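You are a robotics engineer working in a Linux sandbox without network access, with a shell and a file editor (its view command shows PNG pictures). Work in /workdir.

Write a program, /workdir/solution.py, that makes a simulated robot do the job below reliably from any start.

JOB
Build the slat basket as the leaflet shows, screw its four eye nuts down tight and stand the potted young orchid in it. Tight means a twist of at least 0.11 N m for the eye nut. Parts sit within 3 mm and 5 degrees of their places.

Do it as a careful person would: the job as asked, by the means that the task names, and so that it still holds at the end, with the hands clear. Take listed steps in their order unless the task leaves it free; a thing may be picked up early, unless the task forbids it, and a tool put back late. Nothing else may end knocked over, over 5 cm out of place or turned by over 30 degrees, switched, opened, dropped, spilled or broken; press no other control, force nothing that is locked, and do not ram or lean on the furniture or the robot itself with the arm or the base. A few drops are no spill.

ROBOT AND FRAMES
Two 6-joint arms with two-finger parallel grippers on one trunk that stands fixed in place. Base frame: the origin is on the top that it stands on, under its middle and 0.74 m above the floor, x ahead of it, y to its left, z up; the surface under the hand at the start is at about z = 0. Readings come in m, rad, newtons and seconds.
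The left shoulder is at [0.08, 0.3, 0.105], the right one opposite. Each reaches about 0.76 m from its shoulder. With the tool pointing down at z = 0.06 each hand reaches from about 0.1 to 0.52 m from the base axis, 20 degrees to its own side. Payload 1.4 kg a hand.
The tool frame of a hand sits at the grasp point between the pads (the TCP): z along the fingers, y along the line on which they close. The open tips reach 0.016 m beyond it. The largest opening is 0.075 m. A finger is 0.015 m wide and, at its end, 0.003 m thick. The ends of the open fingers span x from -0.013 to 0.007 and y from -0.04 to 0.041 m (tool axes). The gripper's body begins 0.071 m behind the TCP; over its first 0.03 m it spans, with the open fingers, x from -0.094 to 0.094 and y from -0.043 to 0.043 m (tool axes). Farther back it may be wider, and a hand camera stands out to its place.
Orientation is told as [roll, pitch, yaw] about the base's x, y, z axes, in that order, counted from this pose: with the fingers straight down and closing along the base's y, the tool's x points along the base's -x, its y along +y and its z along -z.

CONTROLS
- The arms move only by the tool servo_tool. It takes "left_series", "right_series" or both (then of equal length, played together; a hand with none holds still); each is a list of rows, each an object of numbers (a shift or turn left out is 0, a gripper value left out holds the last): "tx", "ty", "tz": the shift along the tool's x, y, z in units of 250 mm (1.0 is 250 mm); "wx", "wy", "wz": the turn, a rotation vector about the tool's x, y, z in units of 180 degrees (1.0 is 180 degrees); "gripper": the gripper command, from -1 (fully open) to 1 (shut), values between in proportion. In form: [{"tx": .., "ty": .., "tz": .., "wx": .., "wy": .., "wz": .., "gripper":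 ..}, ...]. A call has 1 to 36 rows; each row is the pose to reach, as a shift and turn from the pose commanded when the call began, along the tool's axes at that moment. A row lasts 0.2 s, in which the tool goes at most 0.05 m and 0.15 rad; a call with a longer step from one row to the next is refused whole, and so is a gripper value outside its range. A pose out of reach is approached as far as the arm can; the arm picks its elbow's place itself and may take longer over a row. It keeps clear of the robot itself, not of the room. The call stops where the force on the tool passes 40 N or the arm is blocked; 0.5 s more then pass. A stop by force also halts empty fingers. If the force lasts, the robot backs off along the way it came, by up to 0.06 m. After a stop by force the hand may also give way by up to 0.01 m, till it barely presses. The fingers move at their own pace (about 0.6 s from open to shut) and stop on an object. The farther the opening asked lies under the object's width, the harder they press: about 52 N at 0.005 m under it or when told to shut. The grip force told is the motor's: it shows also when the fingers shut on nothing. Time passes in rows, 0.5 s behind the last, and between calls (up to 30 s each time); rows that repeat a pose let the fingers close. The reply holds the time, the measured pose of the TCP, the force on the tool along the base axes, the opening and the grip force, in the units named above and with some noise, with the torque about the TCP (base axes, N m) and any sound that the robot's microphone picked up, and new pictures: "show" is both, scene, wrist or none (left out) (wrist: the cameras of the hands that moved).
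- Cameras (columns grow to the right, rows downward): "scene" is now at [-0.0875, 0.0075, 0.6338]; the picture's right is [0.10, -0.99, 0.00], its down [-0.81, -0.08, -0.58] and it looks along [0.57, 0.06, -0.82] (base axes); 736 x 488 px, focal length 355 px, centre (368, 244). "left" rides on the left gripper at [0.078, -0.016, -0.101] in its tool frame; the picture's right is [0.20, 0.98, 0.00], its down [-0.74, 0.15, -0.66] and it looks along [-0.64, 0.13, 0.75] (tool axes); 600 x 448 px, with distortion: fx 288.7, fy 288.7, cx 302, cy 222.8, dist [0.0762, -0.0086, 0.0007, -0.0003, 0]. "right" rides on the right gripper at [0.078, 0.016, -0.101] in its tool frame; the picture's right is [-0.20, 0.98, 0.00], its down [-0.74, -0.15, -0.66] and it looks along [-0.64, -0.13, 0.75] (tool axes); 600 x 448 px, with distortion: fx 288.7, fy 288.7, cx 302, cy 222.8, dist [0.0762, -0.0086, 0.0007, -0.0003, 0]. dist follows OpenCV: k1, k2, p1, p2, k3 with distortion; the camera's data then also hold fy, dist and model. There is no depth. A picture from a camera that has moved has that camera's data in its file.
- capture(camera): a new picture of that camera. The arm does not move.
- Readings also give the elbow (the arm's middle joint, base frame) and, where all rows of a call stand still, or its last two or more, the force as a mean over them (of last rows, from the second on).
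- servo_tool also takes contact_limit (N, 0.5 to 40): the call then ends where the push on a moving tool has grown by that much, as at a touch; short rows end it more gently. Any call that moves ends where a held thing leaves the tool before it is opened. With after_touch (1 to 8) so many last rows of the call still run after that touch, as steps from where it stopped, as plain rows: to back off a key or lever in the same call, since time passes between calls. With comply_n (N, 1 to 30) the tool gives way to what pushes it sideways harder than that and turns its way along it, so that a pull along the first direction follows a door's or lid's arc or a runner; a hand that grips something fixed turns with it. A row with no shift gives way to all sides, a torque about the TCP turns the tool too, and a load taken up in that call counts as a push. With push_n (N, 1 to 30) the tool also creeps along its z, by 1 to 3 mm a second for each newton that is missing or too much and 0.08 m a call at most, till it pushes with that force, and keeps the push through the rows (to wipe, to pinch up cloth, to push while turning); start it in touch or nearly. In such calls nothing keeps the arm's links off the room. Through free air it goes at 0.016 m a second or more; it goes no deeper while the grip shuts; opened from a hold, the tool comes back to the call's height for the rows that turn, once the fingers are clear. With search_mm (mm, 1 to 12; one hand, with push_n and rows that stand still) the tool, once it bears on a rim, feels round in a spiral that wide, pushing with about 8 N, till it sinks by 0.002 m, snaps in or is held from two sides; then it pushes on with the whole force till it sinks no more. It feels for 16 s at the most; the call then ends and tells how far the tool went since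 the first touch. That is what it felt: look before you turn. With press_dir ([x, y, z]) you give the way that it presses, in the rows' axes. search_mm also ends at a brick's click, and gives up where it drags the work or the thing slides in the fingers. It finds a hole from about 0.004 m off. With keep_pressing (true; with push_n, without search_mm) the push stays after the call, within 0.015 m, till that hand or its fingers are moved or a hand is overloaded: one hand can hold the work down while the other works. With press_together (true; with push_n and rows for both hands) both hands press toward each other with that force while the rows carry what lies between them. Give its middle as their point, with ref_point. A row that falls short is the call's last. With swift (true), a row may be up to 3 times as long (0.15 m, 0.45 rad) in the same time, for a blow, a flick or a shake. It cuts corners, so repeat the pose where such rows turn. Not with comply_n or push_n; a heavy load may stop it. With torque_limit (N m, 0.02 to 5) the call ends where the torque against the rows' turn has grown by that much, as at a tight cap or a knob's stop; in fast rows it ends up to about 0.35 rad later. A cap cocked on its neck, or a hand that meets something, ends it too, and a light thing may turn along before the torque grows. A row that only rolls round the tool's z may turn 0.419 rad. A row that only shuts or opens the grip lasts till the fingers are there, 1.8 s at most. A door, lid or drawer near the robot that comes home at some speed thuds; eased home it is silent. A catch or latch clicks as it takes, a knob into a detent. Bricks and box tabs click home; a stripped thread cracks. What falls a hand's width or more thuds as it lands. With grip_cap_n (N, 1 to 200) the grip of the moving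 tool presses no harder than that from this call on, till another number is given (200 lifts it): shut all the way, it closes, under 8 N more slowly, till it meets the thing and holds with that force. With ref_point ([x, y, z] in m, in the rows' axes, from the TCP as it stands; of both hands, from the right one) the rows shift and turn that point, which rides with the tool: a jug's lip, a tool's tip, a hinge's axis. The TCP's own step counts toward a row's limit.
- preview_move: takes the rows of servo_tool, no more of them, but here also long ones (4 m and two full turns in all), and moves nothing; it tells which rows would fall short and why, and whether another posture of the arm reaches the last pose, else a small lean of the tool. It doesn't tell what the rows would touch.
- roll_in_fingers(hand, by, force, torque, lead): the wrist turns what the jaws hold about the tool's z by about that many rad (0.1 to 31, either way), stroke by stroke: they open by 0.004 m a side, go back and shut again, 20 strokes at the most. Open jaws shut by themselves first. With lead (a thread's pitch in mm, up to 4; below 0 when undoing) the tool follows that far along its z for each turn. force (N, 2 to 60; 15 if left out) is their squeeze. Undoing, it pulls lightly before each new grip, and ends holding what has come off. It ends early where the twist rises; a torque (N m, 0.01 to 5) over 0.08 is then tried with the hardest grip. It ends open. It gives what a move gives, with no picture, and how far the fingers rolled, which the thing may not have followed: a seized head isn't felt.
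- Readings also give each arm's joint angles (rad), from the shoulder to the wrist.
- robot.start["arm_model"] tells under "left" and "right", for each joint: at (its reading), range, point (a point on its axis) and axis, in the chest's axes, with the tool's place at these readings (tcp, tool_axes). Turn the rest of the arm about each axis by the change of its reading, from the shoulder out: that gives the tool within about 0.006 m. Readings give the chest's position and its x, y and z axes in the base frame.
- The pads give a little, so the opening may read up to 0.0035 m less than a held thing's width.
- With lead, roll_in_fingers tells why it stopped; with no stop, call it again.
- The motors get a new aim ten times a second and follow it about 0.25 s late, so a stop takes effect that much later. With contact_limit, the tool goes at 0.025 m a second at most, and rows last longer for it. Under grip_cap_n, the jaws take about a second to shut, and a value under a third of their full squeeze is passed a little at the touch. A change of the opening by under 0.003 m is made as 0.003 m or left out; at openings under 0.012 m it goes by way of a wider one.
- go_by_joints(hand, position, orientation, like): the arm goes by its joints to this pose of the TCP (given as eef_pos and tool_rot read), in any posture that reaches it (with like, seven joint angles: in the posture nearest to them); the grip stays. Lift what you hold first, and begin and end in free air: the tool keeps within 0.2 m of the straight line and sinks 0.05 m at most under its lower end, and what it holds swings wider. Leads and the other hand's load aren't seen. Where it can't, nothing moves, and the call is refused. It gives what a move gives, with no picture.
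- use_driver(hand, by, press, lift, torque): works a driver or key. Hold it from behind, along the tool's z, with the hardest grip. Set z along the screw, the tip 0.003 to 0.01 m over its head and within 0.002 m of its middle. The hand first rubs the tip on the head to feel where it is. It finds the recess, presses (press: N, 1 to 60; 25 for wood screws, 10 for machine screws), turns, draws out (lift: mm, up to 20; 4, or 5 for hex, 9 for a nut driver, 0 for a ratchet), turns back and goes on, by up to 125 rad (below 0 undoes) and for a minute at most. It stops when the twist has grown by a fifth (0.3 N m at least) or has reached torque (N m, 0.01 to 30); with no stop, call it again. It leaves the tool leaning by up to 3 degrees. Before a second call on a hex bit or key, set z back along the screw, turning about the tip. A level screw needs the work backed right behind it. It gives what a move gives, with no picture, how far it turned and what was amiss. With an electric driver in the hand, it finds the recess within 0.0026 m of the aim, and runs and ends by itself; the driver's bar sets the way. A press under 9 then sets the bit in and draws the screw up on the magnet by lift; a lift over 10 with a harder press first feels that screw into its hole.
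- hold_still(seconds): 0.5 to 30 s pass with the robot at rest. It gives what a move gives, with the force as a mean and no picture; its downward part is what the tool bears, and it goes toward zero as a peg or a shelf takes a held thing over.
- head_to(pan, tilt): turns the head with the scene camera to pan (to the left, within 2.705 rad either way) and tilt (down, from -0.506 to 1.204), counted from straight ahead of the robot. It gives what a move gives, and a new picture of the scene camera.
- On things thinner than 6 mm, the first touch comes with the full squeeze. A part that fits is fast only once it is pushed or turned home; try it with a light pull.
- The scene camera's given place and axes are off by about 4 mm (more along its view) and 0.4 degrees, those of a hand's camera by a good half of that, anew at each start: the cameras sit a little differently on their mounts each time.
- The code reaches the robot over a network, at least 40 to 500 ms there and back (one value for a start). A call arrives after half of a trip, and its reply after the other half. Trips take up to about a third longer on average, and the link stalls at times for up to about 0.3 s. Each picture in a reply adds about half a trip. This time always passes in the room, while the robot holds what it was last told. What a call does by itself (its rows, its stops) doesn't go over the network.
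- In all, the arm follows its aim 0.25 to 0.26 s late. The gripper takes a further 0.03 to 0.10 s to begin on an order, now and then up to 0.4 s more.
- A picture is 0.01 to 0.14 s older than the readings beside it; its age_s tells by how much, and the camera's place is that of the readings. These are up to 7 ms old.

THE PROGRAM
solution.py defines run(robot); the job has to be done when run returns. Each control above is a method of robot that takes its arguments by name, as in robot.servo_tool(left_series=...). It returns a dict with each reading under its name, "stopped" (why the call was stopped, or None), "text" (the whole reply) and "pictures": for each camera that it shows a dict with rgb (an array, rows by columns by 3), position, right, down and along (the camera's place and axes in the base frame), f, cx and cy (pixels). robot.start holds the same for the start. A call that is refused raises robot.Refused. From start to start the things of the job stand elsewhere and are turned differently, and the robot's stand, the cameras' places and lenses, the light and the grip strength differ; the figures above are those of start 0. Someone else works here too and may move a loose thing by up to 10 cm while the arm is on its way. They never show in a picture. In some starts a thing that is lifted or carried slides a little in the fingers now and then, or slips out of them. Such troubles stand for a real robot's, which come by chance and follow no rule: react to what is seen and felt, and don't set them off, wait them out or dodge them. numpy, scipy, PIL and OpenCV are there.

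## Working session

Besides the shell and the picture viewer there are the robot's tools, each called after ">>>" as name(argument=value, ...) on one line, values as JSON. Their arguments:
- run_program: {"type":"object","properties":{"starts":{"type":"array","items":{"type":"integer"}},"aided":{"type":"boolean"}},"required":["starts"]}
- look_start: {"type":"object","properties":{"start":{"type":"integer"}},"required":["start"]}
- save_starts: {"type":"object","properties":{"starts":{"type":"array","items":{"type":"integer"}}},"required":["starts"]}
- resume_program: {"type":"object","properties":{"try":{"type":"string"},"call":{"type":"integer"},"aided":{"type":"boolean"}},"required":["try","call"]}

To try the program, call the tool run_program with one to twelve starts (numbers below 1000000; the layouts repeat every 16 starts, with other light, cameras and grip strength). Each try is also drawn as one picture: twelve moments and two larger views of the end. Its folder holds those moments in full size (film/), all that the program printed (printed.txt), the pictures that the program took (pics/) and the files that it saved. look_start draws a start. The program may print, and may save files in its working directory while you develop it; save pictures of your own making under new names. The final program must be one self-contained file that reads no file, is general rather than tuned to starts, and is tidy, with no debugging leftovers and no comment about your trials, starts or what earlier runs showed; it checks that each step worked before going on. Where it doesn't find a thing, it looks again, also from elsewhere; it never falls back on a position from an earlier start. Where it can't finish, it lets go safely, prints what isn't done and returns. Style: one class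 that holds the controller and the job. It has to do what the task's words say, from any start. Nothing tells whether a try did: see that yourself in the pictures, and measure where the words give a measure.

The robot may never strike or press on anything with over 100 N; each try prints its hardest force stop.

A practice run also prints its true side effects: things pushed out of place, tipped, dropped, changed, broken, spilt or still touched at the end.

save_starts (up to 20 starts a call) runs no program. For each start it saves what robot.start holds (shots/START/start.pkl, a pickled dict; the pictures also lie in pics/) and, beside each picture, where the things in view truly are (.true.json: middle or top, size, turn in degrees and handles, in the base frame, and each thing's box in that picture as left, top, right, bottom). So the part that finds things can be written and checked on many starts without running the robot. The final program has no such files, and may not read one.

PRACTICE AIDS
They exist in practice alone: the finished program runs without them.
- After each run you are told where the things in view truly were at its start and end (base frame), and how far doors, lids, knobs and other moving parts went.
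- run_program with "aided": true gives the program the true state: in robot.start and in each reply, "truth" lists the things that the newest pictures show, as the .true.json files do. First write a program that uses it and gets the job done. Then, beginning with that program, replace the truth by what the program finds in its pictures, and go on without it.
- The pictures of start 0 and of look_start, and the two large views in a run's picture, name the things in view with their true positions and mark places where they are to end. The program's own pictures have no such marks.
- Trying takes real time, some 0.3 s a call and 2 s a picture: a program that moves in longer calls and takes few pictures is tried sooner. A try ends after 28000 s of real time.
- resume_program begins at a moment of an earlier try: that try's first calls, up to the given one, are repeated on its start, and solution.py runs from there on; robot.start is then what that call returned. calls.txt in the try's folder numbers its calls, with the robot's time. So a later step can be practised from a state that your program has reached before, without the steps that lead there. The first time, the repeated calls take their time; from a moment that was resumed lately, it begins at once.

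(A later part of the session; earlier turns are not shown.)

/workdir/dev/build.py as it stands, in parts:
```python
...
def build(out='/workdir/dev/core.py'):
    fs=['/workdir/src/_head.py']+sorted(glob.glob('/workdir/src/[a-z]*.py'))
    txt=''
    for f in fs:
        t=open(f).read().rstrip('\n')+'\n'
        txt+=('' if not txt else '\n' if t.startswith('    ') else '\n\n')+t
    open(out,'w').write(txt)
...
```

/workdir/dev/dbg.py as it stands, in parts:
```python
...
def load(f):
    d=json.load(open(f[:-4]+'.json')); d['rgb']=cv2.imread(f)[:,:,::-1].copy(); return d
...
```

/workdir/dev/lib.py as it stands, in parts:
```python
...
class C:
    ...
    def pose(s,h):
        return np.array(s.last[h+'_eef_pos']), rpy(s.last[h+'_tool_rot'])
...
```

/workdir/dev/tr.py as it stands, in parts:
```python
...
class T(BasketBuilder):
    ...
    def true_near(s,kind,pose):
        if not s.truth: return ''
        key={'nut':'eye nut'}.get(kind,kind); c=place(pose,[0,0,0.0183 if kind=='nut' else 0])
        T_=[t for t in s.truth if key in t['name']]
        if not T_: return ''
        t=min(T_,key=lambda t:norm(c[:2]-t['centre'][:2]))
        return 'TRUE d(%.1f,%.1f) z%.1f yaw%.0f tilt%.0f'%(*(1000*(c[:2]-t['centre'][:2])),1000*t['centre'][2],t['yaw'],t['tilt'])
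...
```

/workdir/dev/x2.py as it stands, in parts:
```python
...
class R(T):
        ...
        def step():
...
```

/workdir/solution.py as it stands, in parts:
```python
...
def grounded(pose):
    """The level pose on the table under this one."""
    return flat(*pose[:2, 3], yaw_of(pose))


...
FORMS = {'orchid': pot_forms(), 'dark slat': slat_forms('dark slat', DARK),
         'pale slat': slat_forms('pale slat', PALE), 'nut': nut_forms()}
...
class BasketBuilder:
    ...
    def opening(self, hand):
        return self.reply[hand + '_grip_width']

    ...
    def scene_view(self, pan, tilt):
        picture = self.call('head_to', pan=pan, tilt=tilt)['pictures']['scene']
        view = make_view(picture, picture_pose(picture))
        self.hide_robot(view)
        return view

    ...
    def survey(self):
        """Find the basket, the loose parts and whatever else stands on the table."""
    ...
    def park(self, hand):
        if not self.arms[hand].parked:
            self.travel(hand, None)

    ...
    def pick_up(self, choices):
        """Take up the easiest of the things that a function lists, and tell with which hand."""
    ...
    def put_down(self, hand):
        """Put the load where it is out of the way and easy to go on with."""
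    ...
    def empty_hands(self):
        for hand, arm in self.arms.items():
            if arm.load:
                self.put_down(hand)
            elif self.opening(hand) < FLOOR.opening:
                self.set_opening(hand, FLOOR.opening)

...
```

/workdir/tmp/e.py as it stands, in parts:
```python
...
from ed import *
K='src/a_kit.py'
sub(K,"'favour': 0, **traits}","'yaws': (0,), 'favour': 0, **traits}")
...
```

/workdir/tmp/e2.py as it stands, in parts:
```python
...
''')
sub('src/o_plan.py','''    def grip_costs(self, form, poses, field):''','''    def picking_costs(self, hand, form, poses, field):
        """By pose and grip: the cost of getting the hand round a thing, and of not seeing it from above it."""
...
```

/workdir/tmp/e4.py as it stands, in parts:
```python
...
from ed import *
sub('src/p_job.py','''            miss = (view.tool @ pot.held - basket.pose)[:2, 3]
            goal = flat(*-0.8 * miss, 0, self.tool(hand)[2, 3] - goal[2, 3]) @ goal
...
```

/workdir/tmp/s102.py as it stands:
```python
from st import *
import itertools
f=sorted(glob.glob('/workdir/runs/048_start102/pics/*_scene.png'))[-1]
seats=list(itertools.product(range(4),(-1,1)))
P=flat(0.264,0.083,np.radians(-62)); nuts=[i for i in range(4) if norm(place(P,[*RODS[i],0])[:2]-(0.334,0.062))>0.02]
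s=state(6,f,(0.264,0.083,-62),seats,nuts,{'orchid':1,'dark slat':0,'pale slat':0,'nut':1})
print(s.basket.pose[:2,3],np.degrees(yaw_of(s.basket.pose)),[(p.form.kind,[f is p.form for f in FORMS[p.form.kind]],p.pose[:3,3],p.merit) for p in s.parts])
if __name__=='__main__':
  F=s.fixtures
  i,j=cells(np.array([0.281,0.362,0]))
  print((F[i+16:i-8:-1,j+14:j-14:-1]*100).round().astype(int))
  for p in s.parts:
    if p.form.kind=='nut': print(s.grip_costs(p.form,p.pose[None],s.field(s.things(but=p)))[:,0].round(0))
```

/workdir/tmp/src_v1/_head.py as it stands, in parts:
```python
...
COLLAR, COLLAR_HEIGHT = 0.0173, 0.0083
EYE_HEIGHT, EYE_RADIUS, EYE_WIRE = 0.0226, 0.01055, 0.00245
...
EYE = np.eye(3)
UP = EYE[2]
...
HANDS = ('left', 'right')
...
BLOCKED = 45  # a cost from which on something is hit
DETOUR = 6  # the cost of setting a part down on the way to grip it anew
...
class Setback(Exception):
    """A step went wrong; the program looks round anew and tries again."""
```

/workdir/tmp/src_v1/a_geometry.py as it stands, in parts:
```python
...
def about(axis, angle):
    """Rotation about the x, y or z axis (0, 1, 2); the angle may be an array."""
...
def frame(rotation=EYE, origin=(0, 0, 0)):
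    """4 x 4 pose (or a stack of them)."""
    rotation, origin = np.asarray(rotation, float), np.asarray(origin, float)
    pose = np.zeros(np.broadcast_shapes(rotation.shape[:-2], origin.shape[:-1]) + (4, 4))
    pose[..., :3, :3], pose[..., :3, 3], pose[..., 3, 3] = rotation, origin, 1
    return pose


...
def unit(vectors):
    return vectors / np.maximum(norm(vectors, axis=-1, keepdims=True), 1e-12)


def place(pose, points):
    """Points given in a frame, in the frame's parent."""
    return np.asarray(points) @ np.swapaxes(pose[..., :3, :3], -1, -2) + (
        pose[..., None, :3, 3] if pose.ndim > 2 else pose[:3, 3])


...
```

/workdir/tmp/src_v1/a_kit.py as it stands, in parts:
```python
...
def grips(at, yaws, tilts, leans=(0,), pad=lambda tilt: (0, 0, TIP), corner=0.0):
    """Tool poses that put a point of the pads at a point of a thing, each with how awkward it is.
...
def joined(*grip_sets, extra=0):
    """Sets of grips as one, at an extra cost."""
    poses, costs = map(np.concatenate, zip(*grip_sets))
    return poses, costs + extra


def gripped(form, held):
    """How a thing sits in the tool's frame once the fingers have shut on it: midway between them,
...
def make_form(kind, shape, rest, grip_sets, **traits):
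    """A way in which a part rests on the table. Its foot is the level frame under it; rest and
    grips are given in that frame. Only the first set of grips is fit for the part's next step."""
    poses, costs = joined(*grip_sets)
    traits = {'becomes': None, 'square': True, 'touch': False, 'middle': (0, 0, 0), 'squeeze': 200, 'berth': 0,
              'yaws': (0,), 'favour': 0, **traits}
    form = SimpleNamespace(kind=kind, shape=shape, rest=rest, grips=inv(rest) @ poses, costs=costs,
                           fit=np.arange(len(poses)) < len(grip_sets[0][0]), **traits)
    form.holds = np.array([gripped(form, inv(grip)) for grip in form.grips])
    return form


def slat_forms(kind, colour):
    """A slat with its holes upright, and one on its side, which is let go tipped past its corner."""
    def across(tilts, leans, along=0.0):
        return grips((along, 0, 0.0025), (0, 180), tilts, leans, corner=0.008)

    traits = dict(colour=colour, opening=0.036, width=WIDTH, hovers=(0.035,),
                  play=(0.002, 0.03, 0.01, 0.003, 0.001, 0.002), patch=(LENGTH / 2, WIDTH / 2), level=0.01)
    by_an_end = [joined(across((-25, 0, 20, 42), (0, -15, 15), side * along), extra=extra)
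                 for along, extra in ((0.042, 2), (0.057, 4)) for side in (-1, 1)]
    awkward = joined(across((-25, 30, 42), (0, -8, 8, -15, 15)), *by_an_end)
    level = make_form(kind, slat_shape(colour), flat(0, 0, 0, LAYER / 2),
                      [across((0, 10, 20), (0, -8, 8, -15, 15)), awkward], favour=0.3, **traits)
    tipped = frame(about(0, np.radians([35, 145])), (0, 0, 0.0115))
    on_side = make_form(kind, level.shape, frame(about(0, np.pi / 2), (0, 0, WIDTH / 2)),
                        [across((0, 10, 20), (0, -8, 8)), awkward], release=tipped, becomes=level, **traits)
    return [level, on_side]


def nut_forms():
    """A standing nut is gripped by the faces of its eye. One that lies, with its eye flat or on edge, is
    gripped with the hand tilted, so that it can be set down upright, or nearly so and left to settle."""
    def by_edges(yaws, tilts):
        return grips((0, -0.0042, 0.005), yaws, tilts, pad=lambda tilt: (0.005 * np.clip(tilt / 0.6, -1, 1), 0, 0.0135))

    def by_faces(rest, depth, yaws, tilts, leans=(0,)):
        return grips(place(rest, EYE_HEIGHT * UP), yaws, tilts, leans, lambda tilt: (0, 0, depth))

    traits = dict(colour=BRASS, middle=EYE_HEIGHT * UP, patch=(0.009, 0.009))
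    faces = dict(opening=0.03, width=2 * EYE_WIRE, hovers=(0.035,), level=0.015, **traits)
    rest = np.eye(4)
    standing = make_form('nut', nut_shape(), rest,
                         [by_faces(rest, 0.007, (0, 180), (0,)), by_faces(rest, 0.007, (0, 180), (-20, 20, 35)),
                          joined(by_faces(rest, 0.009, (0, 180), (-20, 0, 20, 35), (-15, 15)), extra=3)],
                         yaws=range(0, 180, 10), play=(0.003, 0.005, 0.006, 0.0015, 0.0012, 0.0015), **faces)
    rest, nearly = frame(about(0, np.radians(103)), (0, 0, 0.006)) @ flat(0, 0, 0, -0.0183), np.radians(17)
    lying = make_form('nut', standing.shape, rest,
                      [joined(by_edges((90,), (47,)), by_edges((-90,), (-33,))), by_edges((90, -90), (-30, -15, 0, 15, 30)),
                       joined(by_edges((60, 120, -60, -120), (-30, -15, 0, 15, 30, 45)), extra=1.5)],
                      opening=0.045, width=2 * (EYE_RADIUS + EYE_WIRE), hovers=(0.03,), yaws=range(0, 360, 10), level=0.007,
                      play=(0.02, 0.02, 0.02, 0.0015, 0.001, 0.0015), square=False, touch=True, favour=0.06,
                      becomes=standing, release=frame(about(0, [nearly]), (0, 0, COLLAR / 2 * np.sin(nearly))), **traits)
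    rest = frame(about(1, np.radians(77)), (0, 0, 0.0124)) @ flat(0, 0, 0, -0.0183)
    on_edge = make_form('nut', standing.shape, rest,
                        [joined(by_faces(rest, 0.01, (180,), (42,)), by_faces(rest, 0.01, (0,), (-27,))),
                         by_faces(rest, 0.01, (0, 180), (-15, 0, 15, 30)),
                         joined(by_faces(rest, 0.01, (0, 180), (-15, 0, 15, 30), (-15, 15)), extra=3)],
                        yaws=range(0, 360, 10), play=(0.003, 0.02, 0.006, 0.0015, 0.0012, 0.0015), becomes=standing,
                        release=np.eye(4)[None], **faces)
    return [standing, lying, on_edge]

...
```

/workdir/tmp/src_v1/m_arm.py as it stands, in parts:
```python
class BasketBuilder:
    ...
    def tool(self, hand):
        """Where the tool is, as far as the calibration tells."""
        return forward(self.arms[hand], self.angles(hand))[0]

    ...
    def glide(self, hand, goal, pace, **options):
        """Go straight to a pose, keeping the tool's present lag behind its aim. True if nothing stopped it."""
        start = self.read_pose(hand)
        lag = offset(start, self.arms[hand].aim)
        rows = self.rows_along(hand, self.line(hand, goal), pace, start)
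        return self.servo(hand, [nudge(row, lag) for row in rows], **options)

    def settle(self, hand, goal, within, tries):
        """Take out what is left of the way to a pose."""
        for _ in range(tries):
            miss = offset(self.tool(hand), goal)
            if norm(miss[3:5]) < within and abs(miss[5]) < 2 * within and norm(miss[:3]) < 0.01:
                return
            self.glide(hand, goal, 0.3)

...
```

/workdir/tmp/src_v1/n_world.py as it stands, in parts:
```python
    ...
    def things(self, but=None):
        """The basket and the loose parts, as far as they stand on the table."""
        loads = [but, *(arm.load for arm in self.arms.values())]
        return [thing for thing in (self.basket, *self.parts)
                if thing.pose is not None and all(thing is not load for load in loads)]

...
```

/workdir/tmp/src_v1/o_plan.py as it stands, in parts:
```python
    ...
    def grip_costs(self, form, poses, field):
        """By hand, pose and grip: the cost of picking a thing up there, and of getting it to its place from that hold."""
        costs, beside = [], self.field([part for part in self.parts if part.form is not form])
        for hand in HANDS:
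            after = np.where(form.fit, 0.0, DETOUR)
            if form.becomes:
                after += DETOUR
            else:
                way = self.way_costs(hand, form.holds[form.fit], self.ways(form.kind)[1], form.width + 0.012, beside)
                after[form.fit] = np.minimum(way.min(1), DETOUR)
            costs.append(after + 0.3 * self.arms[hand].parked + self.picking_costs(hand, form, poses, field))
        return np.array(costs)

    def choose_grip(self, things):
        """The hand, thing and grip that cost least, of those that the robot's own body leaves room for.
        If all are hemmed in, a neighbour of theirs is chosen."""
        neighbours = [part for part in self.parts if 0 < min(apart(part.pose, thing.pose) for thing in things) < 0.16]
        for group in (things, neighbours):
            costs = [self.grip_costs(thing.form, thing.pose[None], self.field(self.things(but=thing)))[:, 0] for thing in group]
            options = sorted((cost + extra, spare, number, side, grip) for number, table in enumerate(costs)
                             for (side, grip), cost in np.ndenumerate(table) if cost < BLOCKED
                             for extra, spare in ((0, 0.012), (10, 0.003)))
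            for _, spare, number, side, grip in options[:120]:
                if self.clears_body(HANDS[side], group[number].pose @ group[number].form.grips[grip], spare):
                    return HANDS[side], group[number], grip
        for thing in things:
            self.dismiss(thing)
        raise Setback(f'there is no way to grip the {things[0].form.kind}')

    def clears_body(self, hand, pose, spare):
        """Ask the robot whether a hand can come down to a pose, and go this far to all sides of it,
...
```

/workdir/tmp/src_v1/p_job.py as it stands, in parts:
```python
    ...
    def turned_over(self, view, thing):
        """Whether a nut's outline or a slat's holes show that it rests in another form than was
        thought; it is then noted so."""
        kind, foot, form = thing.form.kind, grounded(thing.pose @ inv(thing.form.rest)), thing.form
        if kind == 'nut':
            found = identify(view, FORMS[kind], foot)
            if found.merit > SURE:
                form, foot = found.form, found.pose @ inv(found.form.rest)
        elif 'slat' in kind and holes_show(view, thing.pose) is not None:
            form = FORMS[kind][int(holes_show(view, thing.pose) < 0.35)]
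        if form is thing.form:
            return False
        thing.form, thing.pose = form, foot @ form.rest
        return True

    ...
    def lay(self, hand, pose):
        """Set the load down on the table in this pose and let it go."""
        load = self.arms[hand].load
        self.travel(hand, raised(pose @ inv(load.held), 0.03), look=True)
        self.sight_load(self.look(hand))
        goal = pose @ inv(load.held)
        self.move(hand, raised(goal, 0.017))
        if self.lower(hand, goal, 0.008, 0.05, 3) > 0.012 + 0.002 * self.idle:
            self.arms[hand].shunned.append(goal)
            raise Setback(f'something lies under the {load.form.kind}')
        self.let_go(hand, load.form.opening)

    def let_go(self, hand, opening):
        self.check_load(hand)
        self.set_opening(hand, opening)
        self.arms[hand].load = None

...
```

```bash
cd /workdir && python3 - <<'E'
def sub(p,a,b):
    p='/workdir/src/'+p; s=open(p).read(); assert s.count(a)==1,(p,a,s.count(a)); open(p,'w').write(s.replace(a,b))
sub('a_kit.py','''    grips are given in that frame. Only the first set of grips is fit for the part's next step."""''',
'''    grips are given in that frame. Only the first set of grips is fit for the part's next step.
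    Its kin are the forms that rest alike, and differ in how they are gripped."""''')
sub('a_kit.py','''    form.holds = np.array([gripped(form, inv(grip)) for grip in form.grips])
''','''    form.holds, form.kin = np.array([gripped(form, inv(grip)) for grip in form.grips]), traits.get('kin', [])
    form.kin.append(form)
''')
sub('a_kit.py','''and one on its side, which is let go tipped past its corner."""
    def across(tilts, leans, along=0.0):
        return grips((along, 0, 0.0025), (0, 180), tilts, leans, corner=0.008)
''','''and one on its side, which is gripped by its upper half and let go
    tipped past its corner."""
    def across(tilts, leans, along=0.0, height=0.0025):
        return grips((along, 0, height), (0, 180), tilts, leans, corner=0.008)
''')
sub('a_kit.py',"[across((0, 10, 20), (0, -8, 8)), awkward], release=tipped","[across((0, -10, 10), (0,), height=0.0075), awkward], release=tipped")
sub('a_kit.py','''gripped with the hand tilted, so that it can be set down upright, or nearly so and left to settle."""''',
'''gripped with the hand tilted, so that it can be set down upright, or nearly so and left to settle.
    One that lies close to something is fetched away by its wire, with one finger in its eye."""''')
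sub('a_kit.py','''    lying = make_form('nut', standing.shape, rest,
''','''    level = dict(hovers=(0.03,), yaws=range(0, 360, 10), level=0.007, square=False, touch=True, favour=0.06, **traits)
    lying = make_form('nut', standing.shape, rest,
''')
sub('a_kit.py','''                      opening=0.045, width=2 * (EYE_RADIUS + EYE_WIRE), hovers=(0.03,), yaws=range(0, 360, 10), level=0.007,
                      play=(0.02, 0.02, 0.02, 0.0015, 0.001, 0.0015), square=False, touch=True, favour=0.06,
                      becomes=standing, release=frame(about(0, [nearly]), (0, 0, COLLAR / 2 * np.sin(nearly))), **traits)
''','''                      opening=0.045, width=2 * (EYE_RADIUS + EYE_WIRE), play=(0.02, 0.02, 0.02, 0.0015, 0.001, 0.0015),
                      becomes=standing, release=frame(about(0, [nearly]), (0, 0, COLLAR / 2 * np.sin(nearly))), **level)
    for angle in (-100, -50, 0, 50, 100):
        wire = EYE_HEIGHT * UP + 0.0097 * about(1, np.radians(angle)) @ UP
        by_wire = grips(place(rest, wire), (angle, angle + 180), (0, 20, 35), (0, -12, 12), lambda tilt: (0.001, 0, 0.0135))
        make_form('nut', standing.shape, rest, [joined(by_wire, extra=2 * DETOUR)], opening=0.014, width=0.006,
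                  play=(0.1, 0.1, 0.1, 0.002, 0.002, 0.002), becomes=lying, release=rest[None], kin=lying.kin,
                  **{**level, 'middle': wire})
''')
sub('o_plan.py','''        costs, beside = [], self.field([part for part in self.parts if part.form is not form])
''','''        costs, beside = [], None if form.becomes else self.field([part for part in self.parts if part.form is not form])
''')
sub('o_plan.py','''            costs = [self.grip_costs(thing.form, thing.pose[None], self.field(self.things(but=thing)))[:, 0] for thing in group]
            options = sorted((cost + extra, spare, number, side, grip) for number, table in enumerate(costs)
                             for (side, grip), cost in np.ndenumerate(table) if cost < BLOCKED
                             for extra, spare in ((0, 0.012), (10, 0.003)))
            for _, spare, number, side, grip in options[:120]:
                if self.clears_body(HANDS[side], group[number].pose @ group[number].form.grips[grip], spare):
                    return HANDS[side], group[number], grip
''','''            fields = [self.field(self.things(but=thing)) for thing in group]
            options = [(cost + extra, spare, HANDS[side], thing, form, grip)
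                       for thing, field in zip(group, fields) for form in thing.form.kin
                       for (side, _, grip), cost in np.ndenumerate(self.grip_costs(form, thing.pose[None], field))
                       if cost < BLOCKED for extra, spare in ((0, 0.012), (10, 0.003))]
            for _, spare, hand, thing, form, grip in sorted(options, key=lambda option: option[0])[:120]:
                if self.clears_body(hand, thing.pose @ form.grips[grip], spare):
                    thing.form = form
                    return hand, thing, grip
''')
sub('p_job.py',"        if form is thing.form:\n","        if form.kin is thing.form.kin:\n")
sub('p_job.py','''            raise Setback(f'something lies under the {load.form.kind}')
        self.let_go(hand, load.form.opening)
''','''            raise Setback(f'something lies under the {load.form.kind}')
        if abs(goal[2, 1]) < 0.7:
            return self.let_go(hand, load.form.opening)
        self.let_go(hand, load.form.width + 0.006)  # one finger is under the load, and has to be drawn out level
        self.glide(hand, frame(EYE, 0.002 * UP - 0.02 * unit(goal[:3, 2] * [1, 1, 0])) @ self.tool(hand), 0.15)
''')
E
python3 dev/build.py && cd tmp && cat >> s102.py <<'E'
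  t0=time.time(); p=[p for p in s.parts if p.form.kind=='nut']
  for f in p[0].form.kin: print(s.grip_costs(f,p[0].pose[None],s.field(s.things(but=p[0])))[0,0].round(0))
  print(s.choose_grip(p)[::2],time.time()-t0)
E
python3 s102.py | tail -8; grep -n "\.middle" ../src/*.py
```

```text
 [inf inf inf inf inf inf inf inf inf inf inf inf inf inf inf inf inf inf inf inf inf inf inf inf inf inf inf inf inf inf inf inf inf inf inf inf]]
[84. inf 81. 81. 80. 81. 85. inf inf inf inf inf 83. 82. 82. 83. 88. 94. 82. 82. 85. 91. 92. 93. 85. 84. 83. inf inf inf inf inf inf inf inf inf]
[inf inf inf inf inf inf inf inf inf 86. 87. 87. 22. 24. 88. 27. 96. 32.]
[88. 87. 92. 88. 88. 91. inf inf inf 19. 23. 85. 96. 36. 85. 97. 93. 96.]
[86. 87. 88. 88. 87. 92. 91. 88. 95. inf inf 55. inf inf inf inf inf inf]
[86. 87. 87. 89. 89. 90. 95. 95. 95. inf inf inf inf inf inf inf inf inf]
[ 95.  90.  96.  97. 100.  96. 100. 104.  97.  inf  inf  inf  inf  inf  inf  inf  inf  inf]
('left', 9) 0.2140655517578125
../src/a_kit.py:90:    return frame(rotation, place(held, form.middle) * [1, 0, 1] - rotation @ form.middle)
../src/o_plan.py:103:        middles, eyes = place(poses, [form.middle]), (hovers @ self.arms[hand].mount)[..., :3, 3]
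```

```bash
cd /workdir && cat > tmp/x_hook.py <<'E'
import sys; sys.path.insert(0,'/workdir/dev')
def run(robot):
    from tr import T, go, FORMS, Setback, HANDS, grounded, inv, np, place, norm
    class X(T):
        force=False
        def turned_over(s,v,t): return False if s.force else super().turned_over(v,t)
        def tru(s,part):
            for h in HANDS: s.park(h)
            s.scene_view(0.0,1.0); return s.true_near(part.form.kind,part.pose)
        def build(s):
            s.survey(); s.chosen_site=s.basket.pose; s.sited=True; out=[]
            rng=np.random.default_rng(int(abs(s.basket.pose[0,3])*1e5))
            slats=sorted([p for p in s.parts if 'slat' in p.form.kind],key=lambda p:norm(p.pose[:2,3]-(0.3,0)))
            for k,p in enumerate(slats[:2]):
                try:
                    side=FORMS[p.form.kind][1]; foot=grounded(p.pose); p.form,p.pose=side,foot@side.rest; s.force=True
                    h=s.pick_up(lambda:[p]); g=p.grip; s.put_down(h); s.force=False; a=s.tru(p)
                    h2=s.pick_up(lambda:[p]); on=bool(p.form.becomes); g2=p.grip; s.put_down(h2)
                    out.append('slat %s%d %s | %s%d side=%s %s'%(h[0],g,a[5:],h2[0],g2,on,s.tru(p)[5:]))
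                except Setback as e:
                    s.force=False; out.append('slat FAIL '+str(e)); s.empty_hands(); s.survey()
                s.notes=tuple(out)
            kin=FORMS['nut'][1].kin; hooks=kin[1:]
            for k in range(6):
                a=int(rng.integers(5)); kin[:]=[hooks[a]]
                try:
                    nuts=[p for p in s.parts if p.form.kin is kin]; p=nuts[int(rng.integers(len(nuts)))]
                    if k%2:
                        c=hooks[a].costs; c0=c.copy(); c+=rng.uniform(0,4,len(c))
                    h=s.pick_up(lambda:[p]); p=s.arms[h].load; w=s.opening(h); g=p.grip; s.put_down(h)
                    out.append('nut a%d %s%d w%.4f %s'%(a,h[0],g,w,s.tru(p)[5:]))
                except Setback as e:
                    out.append('nut a%d FAIL %s'%(a,e)); s.empty_hands(); s.survey()
                s.notes=tuple(out)
    go(robot,900,cls=X)
E
cp tmp/x_hook.py solution.py
```

```text
(no output)
```

>>> run_program(starts=[84,85,86,87,88,89], aided=true)

```text
start 84: the program ran to its end; ended at 368 s after 147 calls; force stops 0; side effects: none; picture: runs/049_start84/film.png
truly, at the start (base frame, m): slat basket floor middle [0.385, 0.14, 0.049], turned -80.0 degrees; dark slat middle [0.334, 0.369, 0.008], turned -86.0 degrees; dark slat middle [0.375, 0.247, 0.008], turned 175.0 degrees; pale slat middle [0.209, 0.03, 0.008], turned 128.0 degrees; pale slat middle [0.111, -0.115, 0.008], turned 139.0 degrees; dark slat middle [0.456, 0.383, 0.008], turned -86.0 degrees; dark slat middle [0.503, 0.334, 0.008], turned 100.0 degrees; pale slat middle [0.443, -0.227, 0.008], turned 113.0 degrees; pale slat middle [0.449, 0.006, 0.008], turned -24.0 degrees; potted young orchid middle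 [0.328, -0.227, 0.06], turned -163.0 degrees; eye nut middle [0.225, 0.135, 0.006], turned -138.0 degrees; eye nut middle [0.147, 0.135, 0.006], turned -66.0 degrees; eye nut middle [0.192, 0.217, 0.006], turned -152.0 degrees; blue mister middle [0.401, 0.562, 0.042], turned -90.0 degrees; slat basket leaflet middle [0.644, 0.15, 0.133], turned -90.0 degrees; blue mister middle [0.453, 0.562, 0.042], turned -90.0 degrees
truly, at the end (base frame, m): 
calls 147 sim 368 real 476 left {'orchid': 1, 'dark slat': 4, 'pale slat': 4, 'nut': 4}
slat l5 d(4.7,11.2) z8.0 yaw131 tilt0 | l25 side=False d(-1.3,-1.7) z8.0 yaw105 tilt0
slat l5 d(8.3,3.5) z8.0 yaw-57 tilt90 | l5 side=True d(-2.6,0.7) z11.0 yaw60 tilt145
nut a2 FAIL the nut is not in the fingers
nut a0 r6 w0.0040 d(270.0,-307.6) z6.0 yaw-138 tilt103
nut a2 l12 w0.0040 d(157.4,-64.1) z6.0 yaw-159 tilt103
nut a0 r6 w0.0043 d(92.3,-198.5) z6.0 yaw-138 tilt103
nut a2 FAIL the nut is not in the fingers
nut a1 FAIL the fingers met something at the nut

start 85: the program ran to its end; ended at 395 s after 158 calls; force stops 0; side effects: none; picture: runs/049_start85/film.png
truly, at the start (base frame, m): slat basket floor middle [0.166, 0.022, 0.049], turned -6.0 degrees; dark slat middle [0.197, 0.422, 0.008], turned 140.0 degrees; dark slat middle [0.424, 0.38, 0.008], turned -104.0 degrees; pale slat middle [0.188, -0.112, 0.008], turned -176.0 degrees; pale slat middle [0.492, 0.106, 0.008], turned 102.0 degrees; dark slat middle [0.341, 0.084, 0.008], turned 94.0 degrees; dark slat middle [0.481, 0.282, 0.008], turned -85.0 degrees; pale slat middle [0.258, 0.208, 0.008], turned 157.0 degrees; pale slat middle [0.595, -0.044, 0.008], turned -180.0 degrees; potted young orchid middle [0.551, -0.201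, 0.06], turned 7.0 degrees; eye nut middle [0.283, 0.106, 0.006], turned 163.0 degrees; eye nut middle [0.318, 0.332, 0.006], turned 142.0 degrees; eye nut middle [0.267, -0.203, 0.006], turned -75.0 degrees; eye nut middle [0.43, -0.176, 0.006], turned 76.0 degrees; slat basket leaflet middle [0.641, 0.218, 0.133], turned -91.0 degrees; blue mister middle [0.401, 0.562, 0.042], turned -90.0 degrees
truly, at the end (base frame, m): slat basket floor middle [0.166, 0.022, 0.049], turned -6.0 degrees; dark slat middle [0.197, 0.422, 0.008], turned 140.0 degrees; dark slat middle [0.424, 0.38, 0.008], turned -104.0 degrees; pale slat middle [0.362, 0.149, 0.008], turned -112.0 degrees; pale slat middle [0.492, 0.106, 0.008], turned 102.0 degrees; dark slat middle [0.362, -0.134, 0.008], turned -114.0 degrees; dark slat middle [0.481, 0.282, 0.008], turned -85.0 degrees; pale slat middle [0.258, 0.208, 0.008], turned 157.0 degrees; pale slat middle [0.595, -0.044, 0.008], turned -180.0 degrees; potted young orchid middle [0.551, -0.201, 0.06], turned 7.0 degrees; eye nut middle [0.282, 0.101, 0.006], turned 175.0 degrees; eye nut middle [0.297, 0.531, 0.011], turned -116.0 degrees; eye nut middle [0.258, -0.222, 0.006], turned 176.0 degrees; eye nut middle [0.477, -0.278, 0.006], turned -49.0 degrees
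calls 158 sim 395 real 514 left {'orchid': 1, 'dark slat': 4, 'pale slat': 4, 'nut': 4}
slat l4 d(-20.9,4.1) z8.0 yaw-131 tilt0 | r25 side=False d(-15.7,-0.8) z8.0 yaw-114 tilt0
slat r0 d(-11.0,-2.4) z8.0 yaw-105 tilt90 | l9 side=True d(-12.4,-2.5) z8.0 yaw-112 tilt90
nut a2 l12 w0.0041 d(-8.8,-0.8) z6.0 yaw-120 tilt103
nut a0 FAIL the nut is not in the fingers
nut a1 FAIL the nut is not in the fingers
nut a2 FAIL the nut is not in the fingers
nut a2 r3 w0.0055 d(-18.1,-1.1) z6.0 yaw-49 tilt103
nut a0 FAIL the nut is not in the fingers

start 86: the program ran to its end; ended at 613 s after 185 calls; force stops 0; side effects: none; picture: runs/049_start86/film.png
truly, at the start (base frame, m): slat basket floor middle [0.365, -0.15, 0.049], turned -90.0 degrees; dark slat middle [0.253, -0.192, 0.008], turned -101.0 degrees; dark slat middle [0.193, -0.086, 0.008], turned 81.0 degrees; pale slat middle [0.365, -0.338, 0.008], turned -98.0 degrees; pale slat middle [0.469, -0.237, 0.008], turned -85.0 degrees; dark slat middle [0.458, 0.069, 0.008], turned -70.0 degrees; dark slat middle [0.248, 0.106, 0.008], turned -105.0 degrees; pale slat middle [0.365, -0.494, 0.008], turned -13.0 degrees; pale slat middle [0.144, -0.358, 0.008], turned -94.0 degrees; potted young orchid middle [0.288, -0.358, 0.06], turned -7.0 degrees; eye nut middle [0.367, 0.034, 0.006], turned -87.0 degrees; eye nut middle [0.125, 0.046, 0.006], turned 19.0 degrees; eye nut middle [0.214, -0.305, 0.006], turned -88.0 degrees; eye nut middle [0.291, -0.045, 0.006], turned 145.0 degrees; blue mister middle [0.401, 0.262, 0.042], turned -90.0 degrees; blue mister middle [0.453, 0.318, 0.042], turned -90.0 degrees
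truly, at the end (base frame, m): 
calls 185 sim 612 real 719 left {'orchid': 1, 'dark slat': 4, 'pale slat': 4, 'nut': 4}
slat l3 d(1.2,1.3) z8.0 yaw-50 tilt90 | l3 side=True d(0.9,0.7) z10.0 yaw-64 tilt154
slat FAIL the dark slat is not where it was seen
nut a3 l10 w0.0084 d(130.9,364.3) z6.0 yaw19 tilt103
nut a4 FAIL the nut is not in the fingers
nut a3 FAIL the nut is not in the fingers
nut a0 FAIL the nut is not in the fingers
nut a3 FAIL the nut is not in the fingers
nut a3 l3 w0.0040 d(-42.5,0.3) z6.0 yaw145 tilt103

start 87: the program ran to its end; ended at 471 s after 165 calls; force stops 0; side effects: none; picture: runs/049_start87/film.png
truly, at the start (base frame, m): slat basket floor middle [0.384, 0.014, 0.049], turned 91.0 degrees; dark slat middle [0.16, 0.147, 0.008], turned 131.0 degrees; dark slat middle [0.371, 0.22, 0.008], turned 108.0 degrees; pale slat middle [0.289, -0.379, 0.008], turned 153.0 degrees; pale slat middle [0.296, -0.264, 0.008], turned 31.0 degrees; dark slat middle [0.441, 0.182, 0.008], turned -95.0 degrees; dark slat middle [0.586, 0.301, 0.008], turned 10.0 degrees; pale slat middle [0.408, -0.174, 0.008], turned -91.0 degrees; pale slat middle [0.511, -0.256, 0.008], turned 161.0 degrees; potted young orchid middle [0.16, -0.088, 0.06], turned 144.0 degrees; eye nut middle [0.525, 0.366, 0.006], turned -167.0 degrees; eye nut middle [0.273, -0.071, 0.006], turned 52.0 degrees; eye nut middle [0.355, -0.138, 0.006], turned 133.0 degrees; eye nut middle [0.486, -0.137, 0.006], turned 71.0 degrees; blue mister middle [0.401, 0.462, 0.042], turned -90.0 degrees; blue mister middle [0.453, 0.462, 0.042], turned -90.0 degrees
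truly, at the end (base frame, m): slat basket floor middle [0.384, 0.014, 0.049], turned 91.0 degrees; dark slat middle [0.265, 0.242, 0.008], turned 136.0 degrees; dark slat middle [0.371, 0.22, 0.008], turned 108.0 degrees; pale slat middle [0.289, -0.379, 0.008], turned 153.0 degrees; pale slat middle [0.296, -0.264, 0.008], turned 31.0 degrees; dark slat middle [0.441, 0.182, 0.008], turned -95.0 degrees; dark slat middle [0.586, 0.301, 0.008], turned 10.0 degrees; pale slat middle [0.368, -0.321, 0.008], turned -166.0 degrees; pale slat middle [0.511, -0.256, 0.008], turned 161.0 degrees; potted young orchid middle [0.16, -0.088, 0.06], turned 144.0 degrees; eye nut middle [0.525, 0.366, 0.006], turned -167.0 degrees; eye nut middle [0.215, 0.157, 0.006], turned 157.0 degrees; eye nut middle [0.224, 0.093, 0.006], turned 121.0 degrees; eye nut middle [0.398, -0.259, 0.006], turned -163.0 degrees
calls 165 sim 471 real 578 left {'orchid': 1, 'dark slat': 4, 'pale slat': 4, 'nut': 4}
slat l4 d(11.5,-5.3) z8.0 yaw-108 tilt90 | l3 side=True d(11.6,1.9) z8.0 yaw136 tilt0
slat r0 d(-8.3,-2.9) z8.0 yaw103 tilt0 | r10 side=False d(5.9,-3.5) z8.0 yaw-166 tilt0
nut a2 FAIL the fingers met something at the nut
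nut a3 r12 w0.0040 d(5.1,1.9) z6.0 yaw-163 tilt103
nut a4 r15 w0.0045 d(4.1,-0.8) z6.0 yaw120 tilt103
nut a1 FAIL the nut is not in the fingers
nut a0 FAIL the fingers met something at the nut
nut a0 r3 w0.0056 d(5.6,0.2) z6.0 yaw157 tilt103

start 88: the program ran to its end; ended at 394 s after 152 calls; force stops 0; side effects: none; picture: runs/049_start88/film.png
truly, at the start (base frame, m): slat basket floor middle [0.361, 0.132, 0.049], turned -91.0 degrees; dark slat middle [0.166, 0.069, 0.008], turned -163.0 degrees; dark slat middle [0.337, 0.383, 0.008], turned -105.0 degrees; pale slat middle [0.466, -0.025, 0.008], turned -111.0 degrees; pale slat middle [0.216, -0.309, 0.008], turned -84.0 degrees; dark slat middle [0.168, 0.301, 0.008], turned -59.0 degrees; dark slat middle [0.437, 0.4, 0.008], turned 38.0 degrees; pale slat middle [0.588, -0.246, 0.008], turned 160.0 degrees; pale slat middle [0.145, -0.203, 0.008], turned 86.0 degrees; potted young orchid middle [0.38, -0.124, 0.06], turned -48.0 degrees; eye nut middle [0.187, 0.158, 0.006], turned 153.0 degrees; eye nut middle [0.485, 0.275, 0.006], turned 96.0 degrees; eye nut middle [0.387, -0.012, 0.006], turned 128.0 degrees; eye nut middle [0.152, -0.089, 0.006], turned 27.0 degrees; blue mister middle [0.401, 0.512, 0.042], turned -90.0 degrees; blue mister middle [0.453, 0.512, 0.042], turned -90.0 degrees
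truly, at the end (base frame, m): slat basket floor middle [0.361, 0.132, 0.049], turned -91.0 degrees; dark slat middle [0.259, 0.06, 0.008], turned -63.0 degrees; dark slat middle [0.337, 0.383, 0.008], turned -105.0 degrees; pale slat middle [0.221, 0.53, 0.008], turned 92.0 degrees; pale slat middle [0.216, -0.309, 0.008], turned -84.0 degrees; dark slat middle [0.168, 0.301, 0.008], turned -59.0 degrees; dark slat middle [0.437, 0.4, 0.008], turned 38.0 degrees; pale slat middle [0.588, -0.246, 0.008], turned 160.0 degrees; pale slat middle [0.145, -0.203, 0.008], turned 86.0 degrees; potted young orchid middle [0.38, -0.124, 0.06], turned -48.0 degrees; eye nut middle [0.227, -0.143, 0.006], turned 46.0 degrees; eye nut middle [0.129, 0.477, 0.006], turned -149.0 degrees; eye nut middle [0.23, 0.009, 0.006], turned -115.0 degrees; eye nut middle [0.152, -0.089, 0.006], turned 27.0 degrees
calls 152 sim 394 real 519 left {'orchid': 1, 'dark slat': 4, 'pale slat': 4, 'nut': 4}
slat l3 d(9.6,-3.6) z8.0 yaw-88 tilt90 | r2 side=True d(8.5,4.1) z8.0 yaw-63 tilt180
slat l30 d(4.6,-2.5) z8.0 yaw-71 tilt0 | l25 side=False d(1.6,1.2) z8.0 yaw92 tilt0
nut a0 r6 w0.0052 d(6.7,-9.2) z6.0 yaw46 tilt103
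nut a1 l6 w0.0052 d(0.8,0.6) z6.0 yaw-148 tilt103
nut a3 l15 w0.0052 d(8.3,-2.3) z6.0 yaw122 tilt103
nut a3 FAIL the fingers met something at the nut
nut a4 r12 w0.0055 d(4.7,-6.1) z6.0 yaw30 tilt103
nut a0 r3 w0.0055 d(-2.2,-3.2) z6.0 yaw-115 tilt103

start 89: the program ran to its end; ended at 410 s after 152 calls; force stops 0; side effects: none; picture: runs/049_start89/film.png
truly, at the start (base frame, m): slat basket floor middle [0.318, 0.162, 0.049], turned -86.0 degrees; dark slat middle [0.222, 0.396, 0.008], turned -9.0 degrees; dark slat middle [0.222, 0.302, 0.008], turned 159.0 degrees; pale slat middle [0.315, -0.005, 0.008], turned -56.0 degrees; pale slat middle [0.163, 0.153, 0.008], turned 17.0 degrees; dark slat middle [0.463, 0.366, 0.008], turned 82.0 degrees; dark slat middle [0.236, 0.49, 0.008], turned 13.0 degrees; pale slat middle [0.372, 0.312, 0.008], turned -123.0 degrees; pale slat middle [0.14, -0.033, 0.008], turned 156.0 degrees; potted young orchid middle [0.366, -0.266, 0.06], turned -27.0 degrees; eye nut middle [0.455, 0.134, 0.006], turned 154.0 degrees; eye nut middle [0.177, 0.229, 0.006], turned -105.0 degrees; eye nut middle [0.431, -0.125, 0.006], turned -80.0 degrees; eye nut middle [0.172, 0.04, 0.006], turned -5.0 degrees; slat basket leaflet middle [0.597, 0.113, 0.133], turned -91.0 degrees; blue mister middle [0.403, 0.562, 0.042], turned -90.0 degrees
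truly, at the end (base frame, m): slat basket floor middle [0.318, 0.162, 0.049], turned -86.0 degrees; dark slat middle [0.222, 0.396, 0.008], turned -9.0 degrees; dark slat middle [0.222, 0.302, 0.008], turned 159.0 degrees; pale slat middle [0.316, -0.031, 0.008], turned 29.0 degrees; pale slat middle [0.163, 0.153, 0.008], turned 17.0 degrees; dark slat middle [0.463, 0.366, 0.008], turned 82.0 degrees; dark slat middle [0.236, 0.49, 0.008], turned 13.0 degrees; pale slat middle [0.372, 0.312, 0.008], turned -123.0 degrees; pale slat middle [0.185, -0.141, 0.008], turned -55.0 degrees; potted young orchid middle [0.366, -0.266, 0.06], turned -27.0 degrees; eye nut middle [0.233, -0.109, 0.006], turned 148.0 degrees; eye nut middle [0.236, 0.006, 0.006], turned -115.0 degrees; eye nut middle [0.492, -0.258, 0.006], turned -156.0 degrees; eye nut middle [0.173, 0.049, 0.006], turned 24.0 degrees
calls 152 sim 410 real 495 left {'orchid': 1, 'dark slat': 4, 'pale slat': 4, 'nut': 4}
slat r4 d(4.8,-0.0) z8.0 yaw65 tilt90 | r5 side=True d(-2.3,4.8) z8.0 yaw29 tilt0
slat r11 d(-3.2,2.5) z8.0 yaw20 tilt0 | l10 side=False d(-0.6,-3.1) z8.0 yaw-55 tilt0
nut a1 FAIL the fingers met something at the nut
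nut a0 FAIL the nut is not in the fingers
nut a0 FAIL the nut is not in the fingers
nut a2 l15 w0.0056 d(1.8,-3.8) z6.0 yaw148 tilt103
nut a3 r15 w0.0040 d(-8.2,-0.2) z6.0 yaw-115 tilt103
nut a3 FAIL the nut is not in the fingers
```

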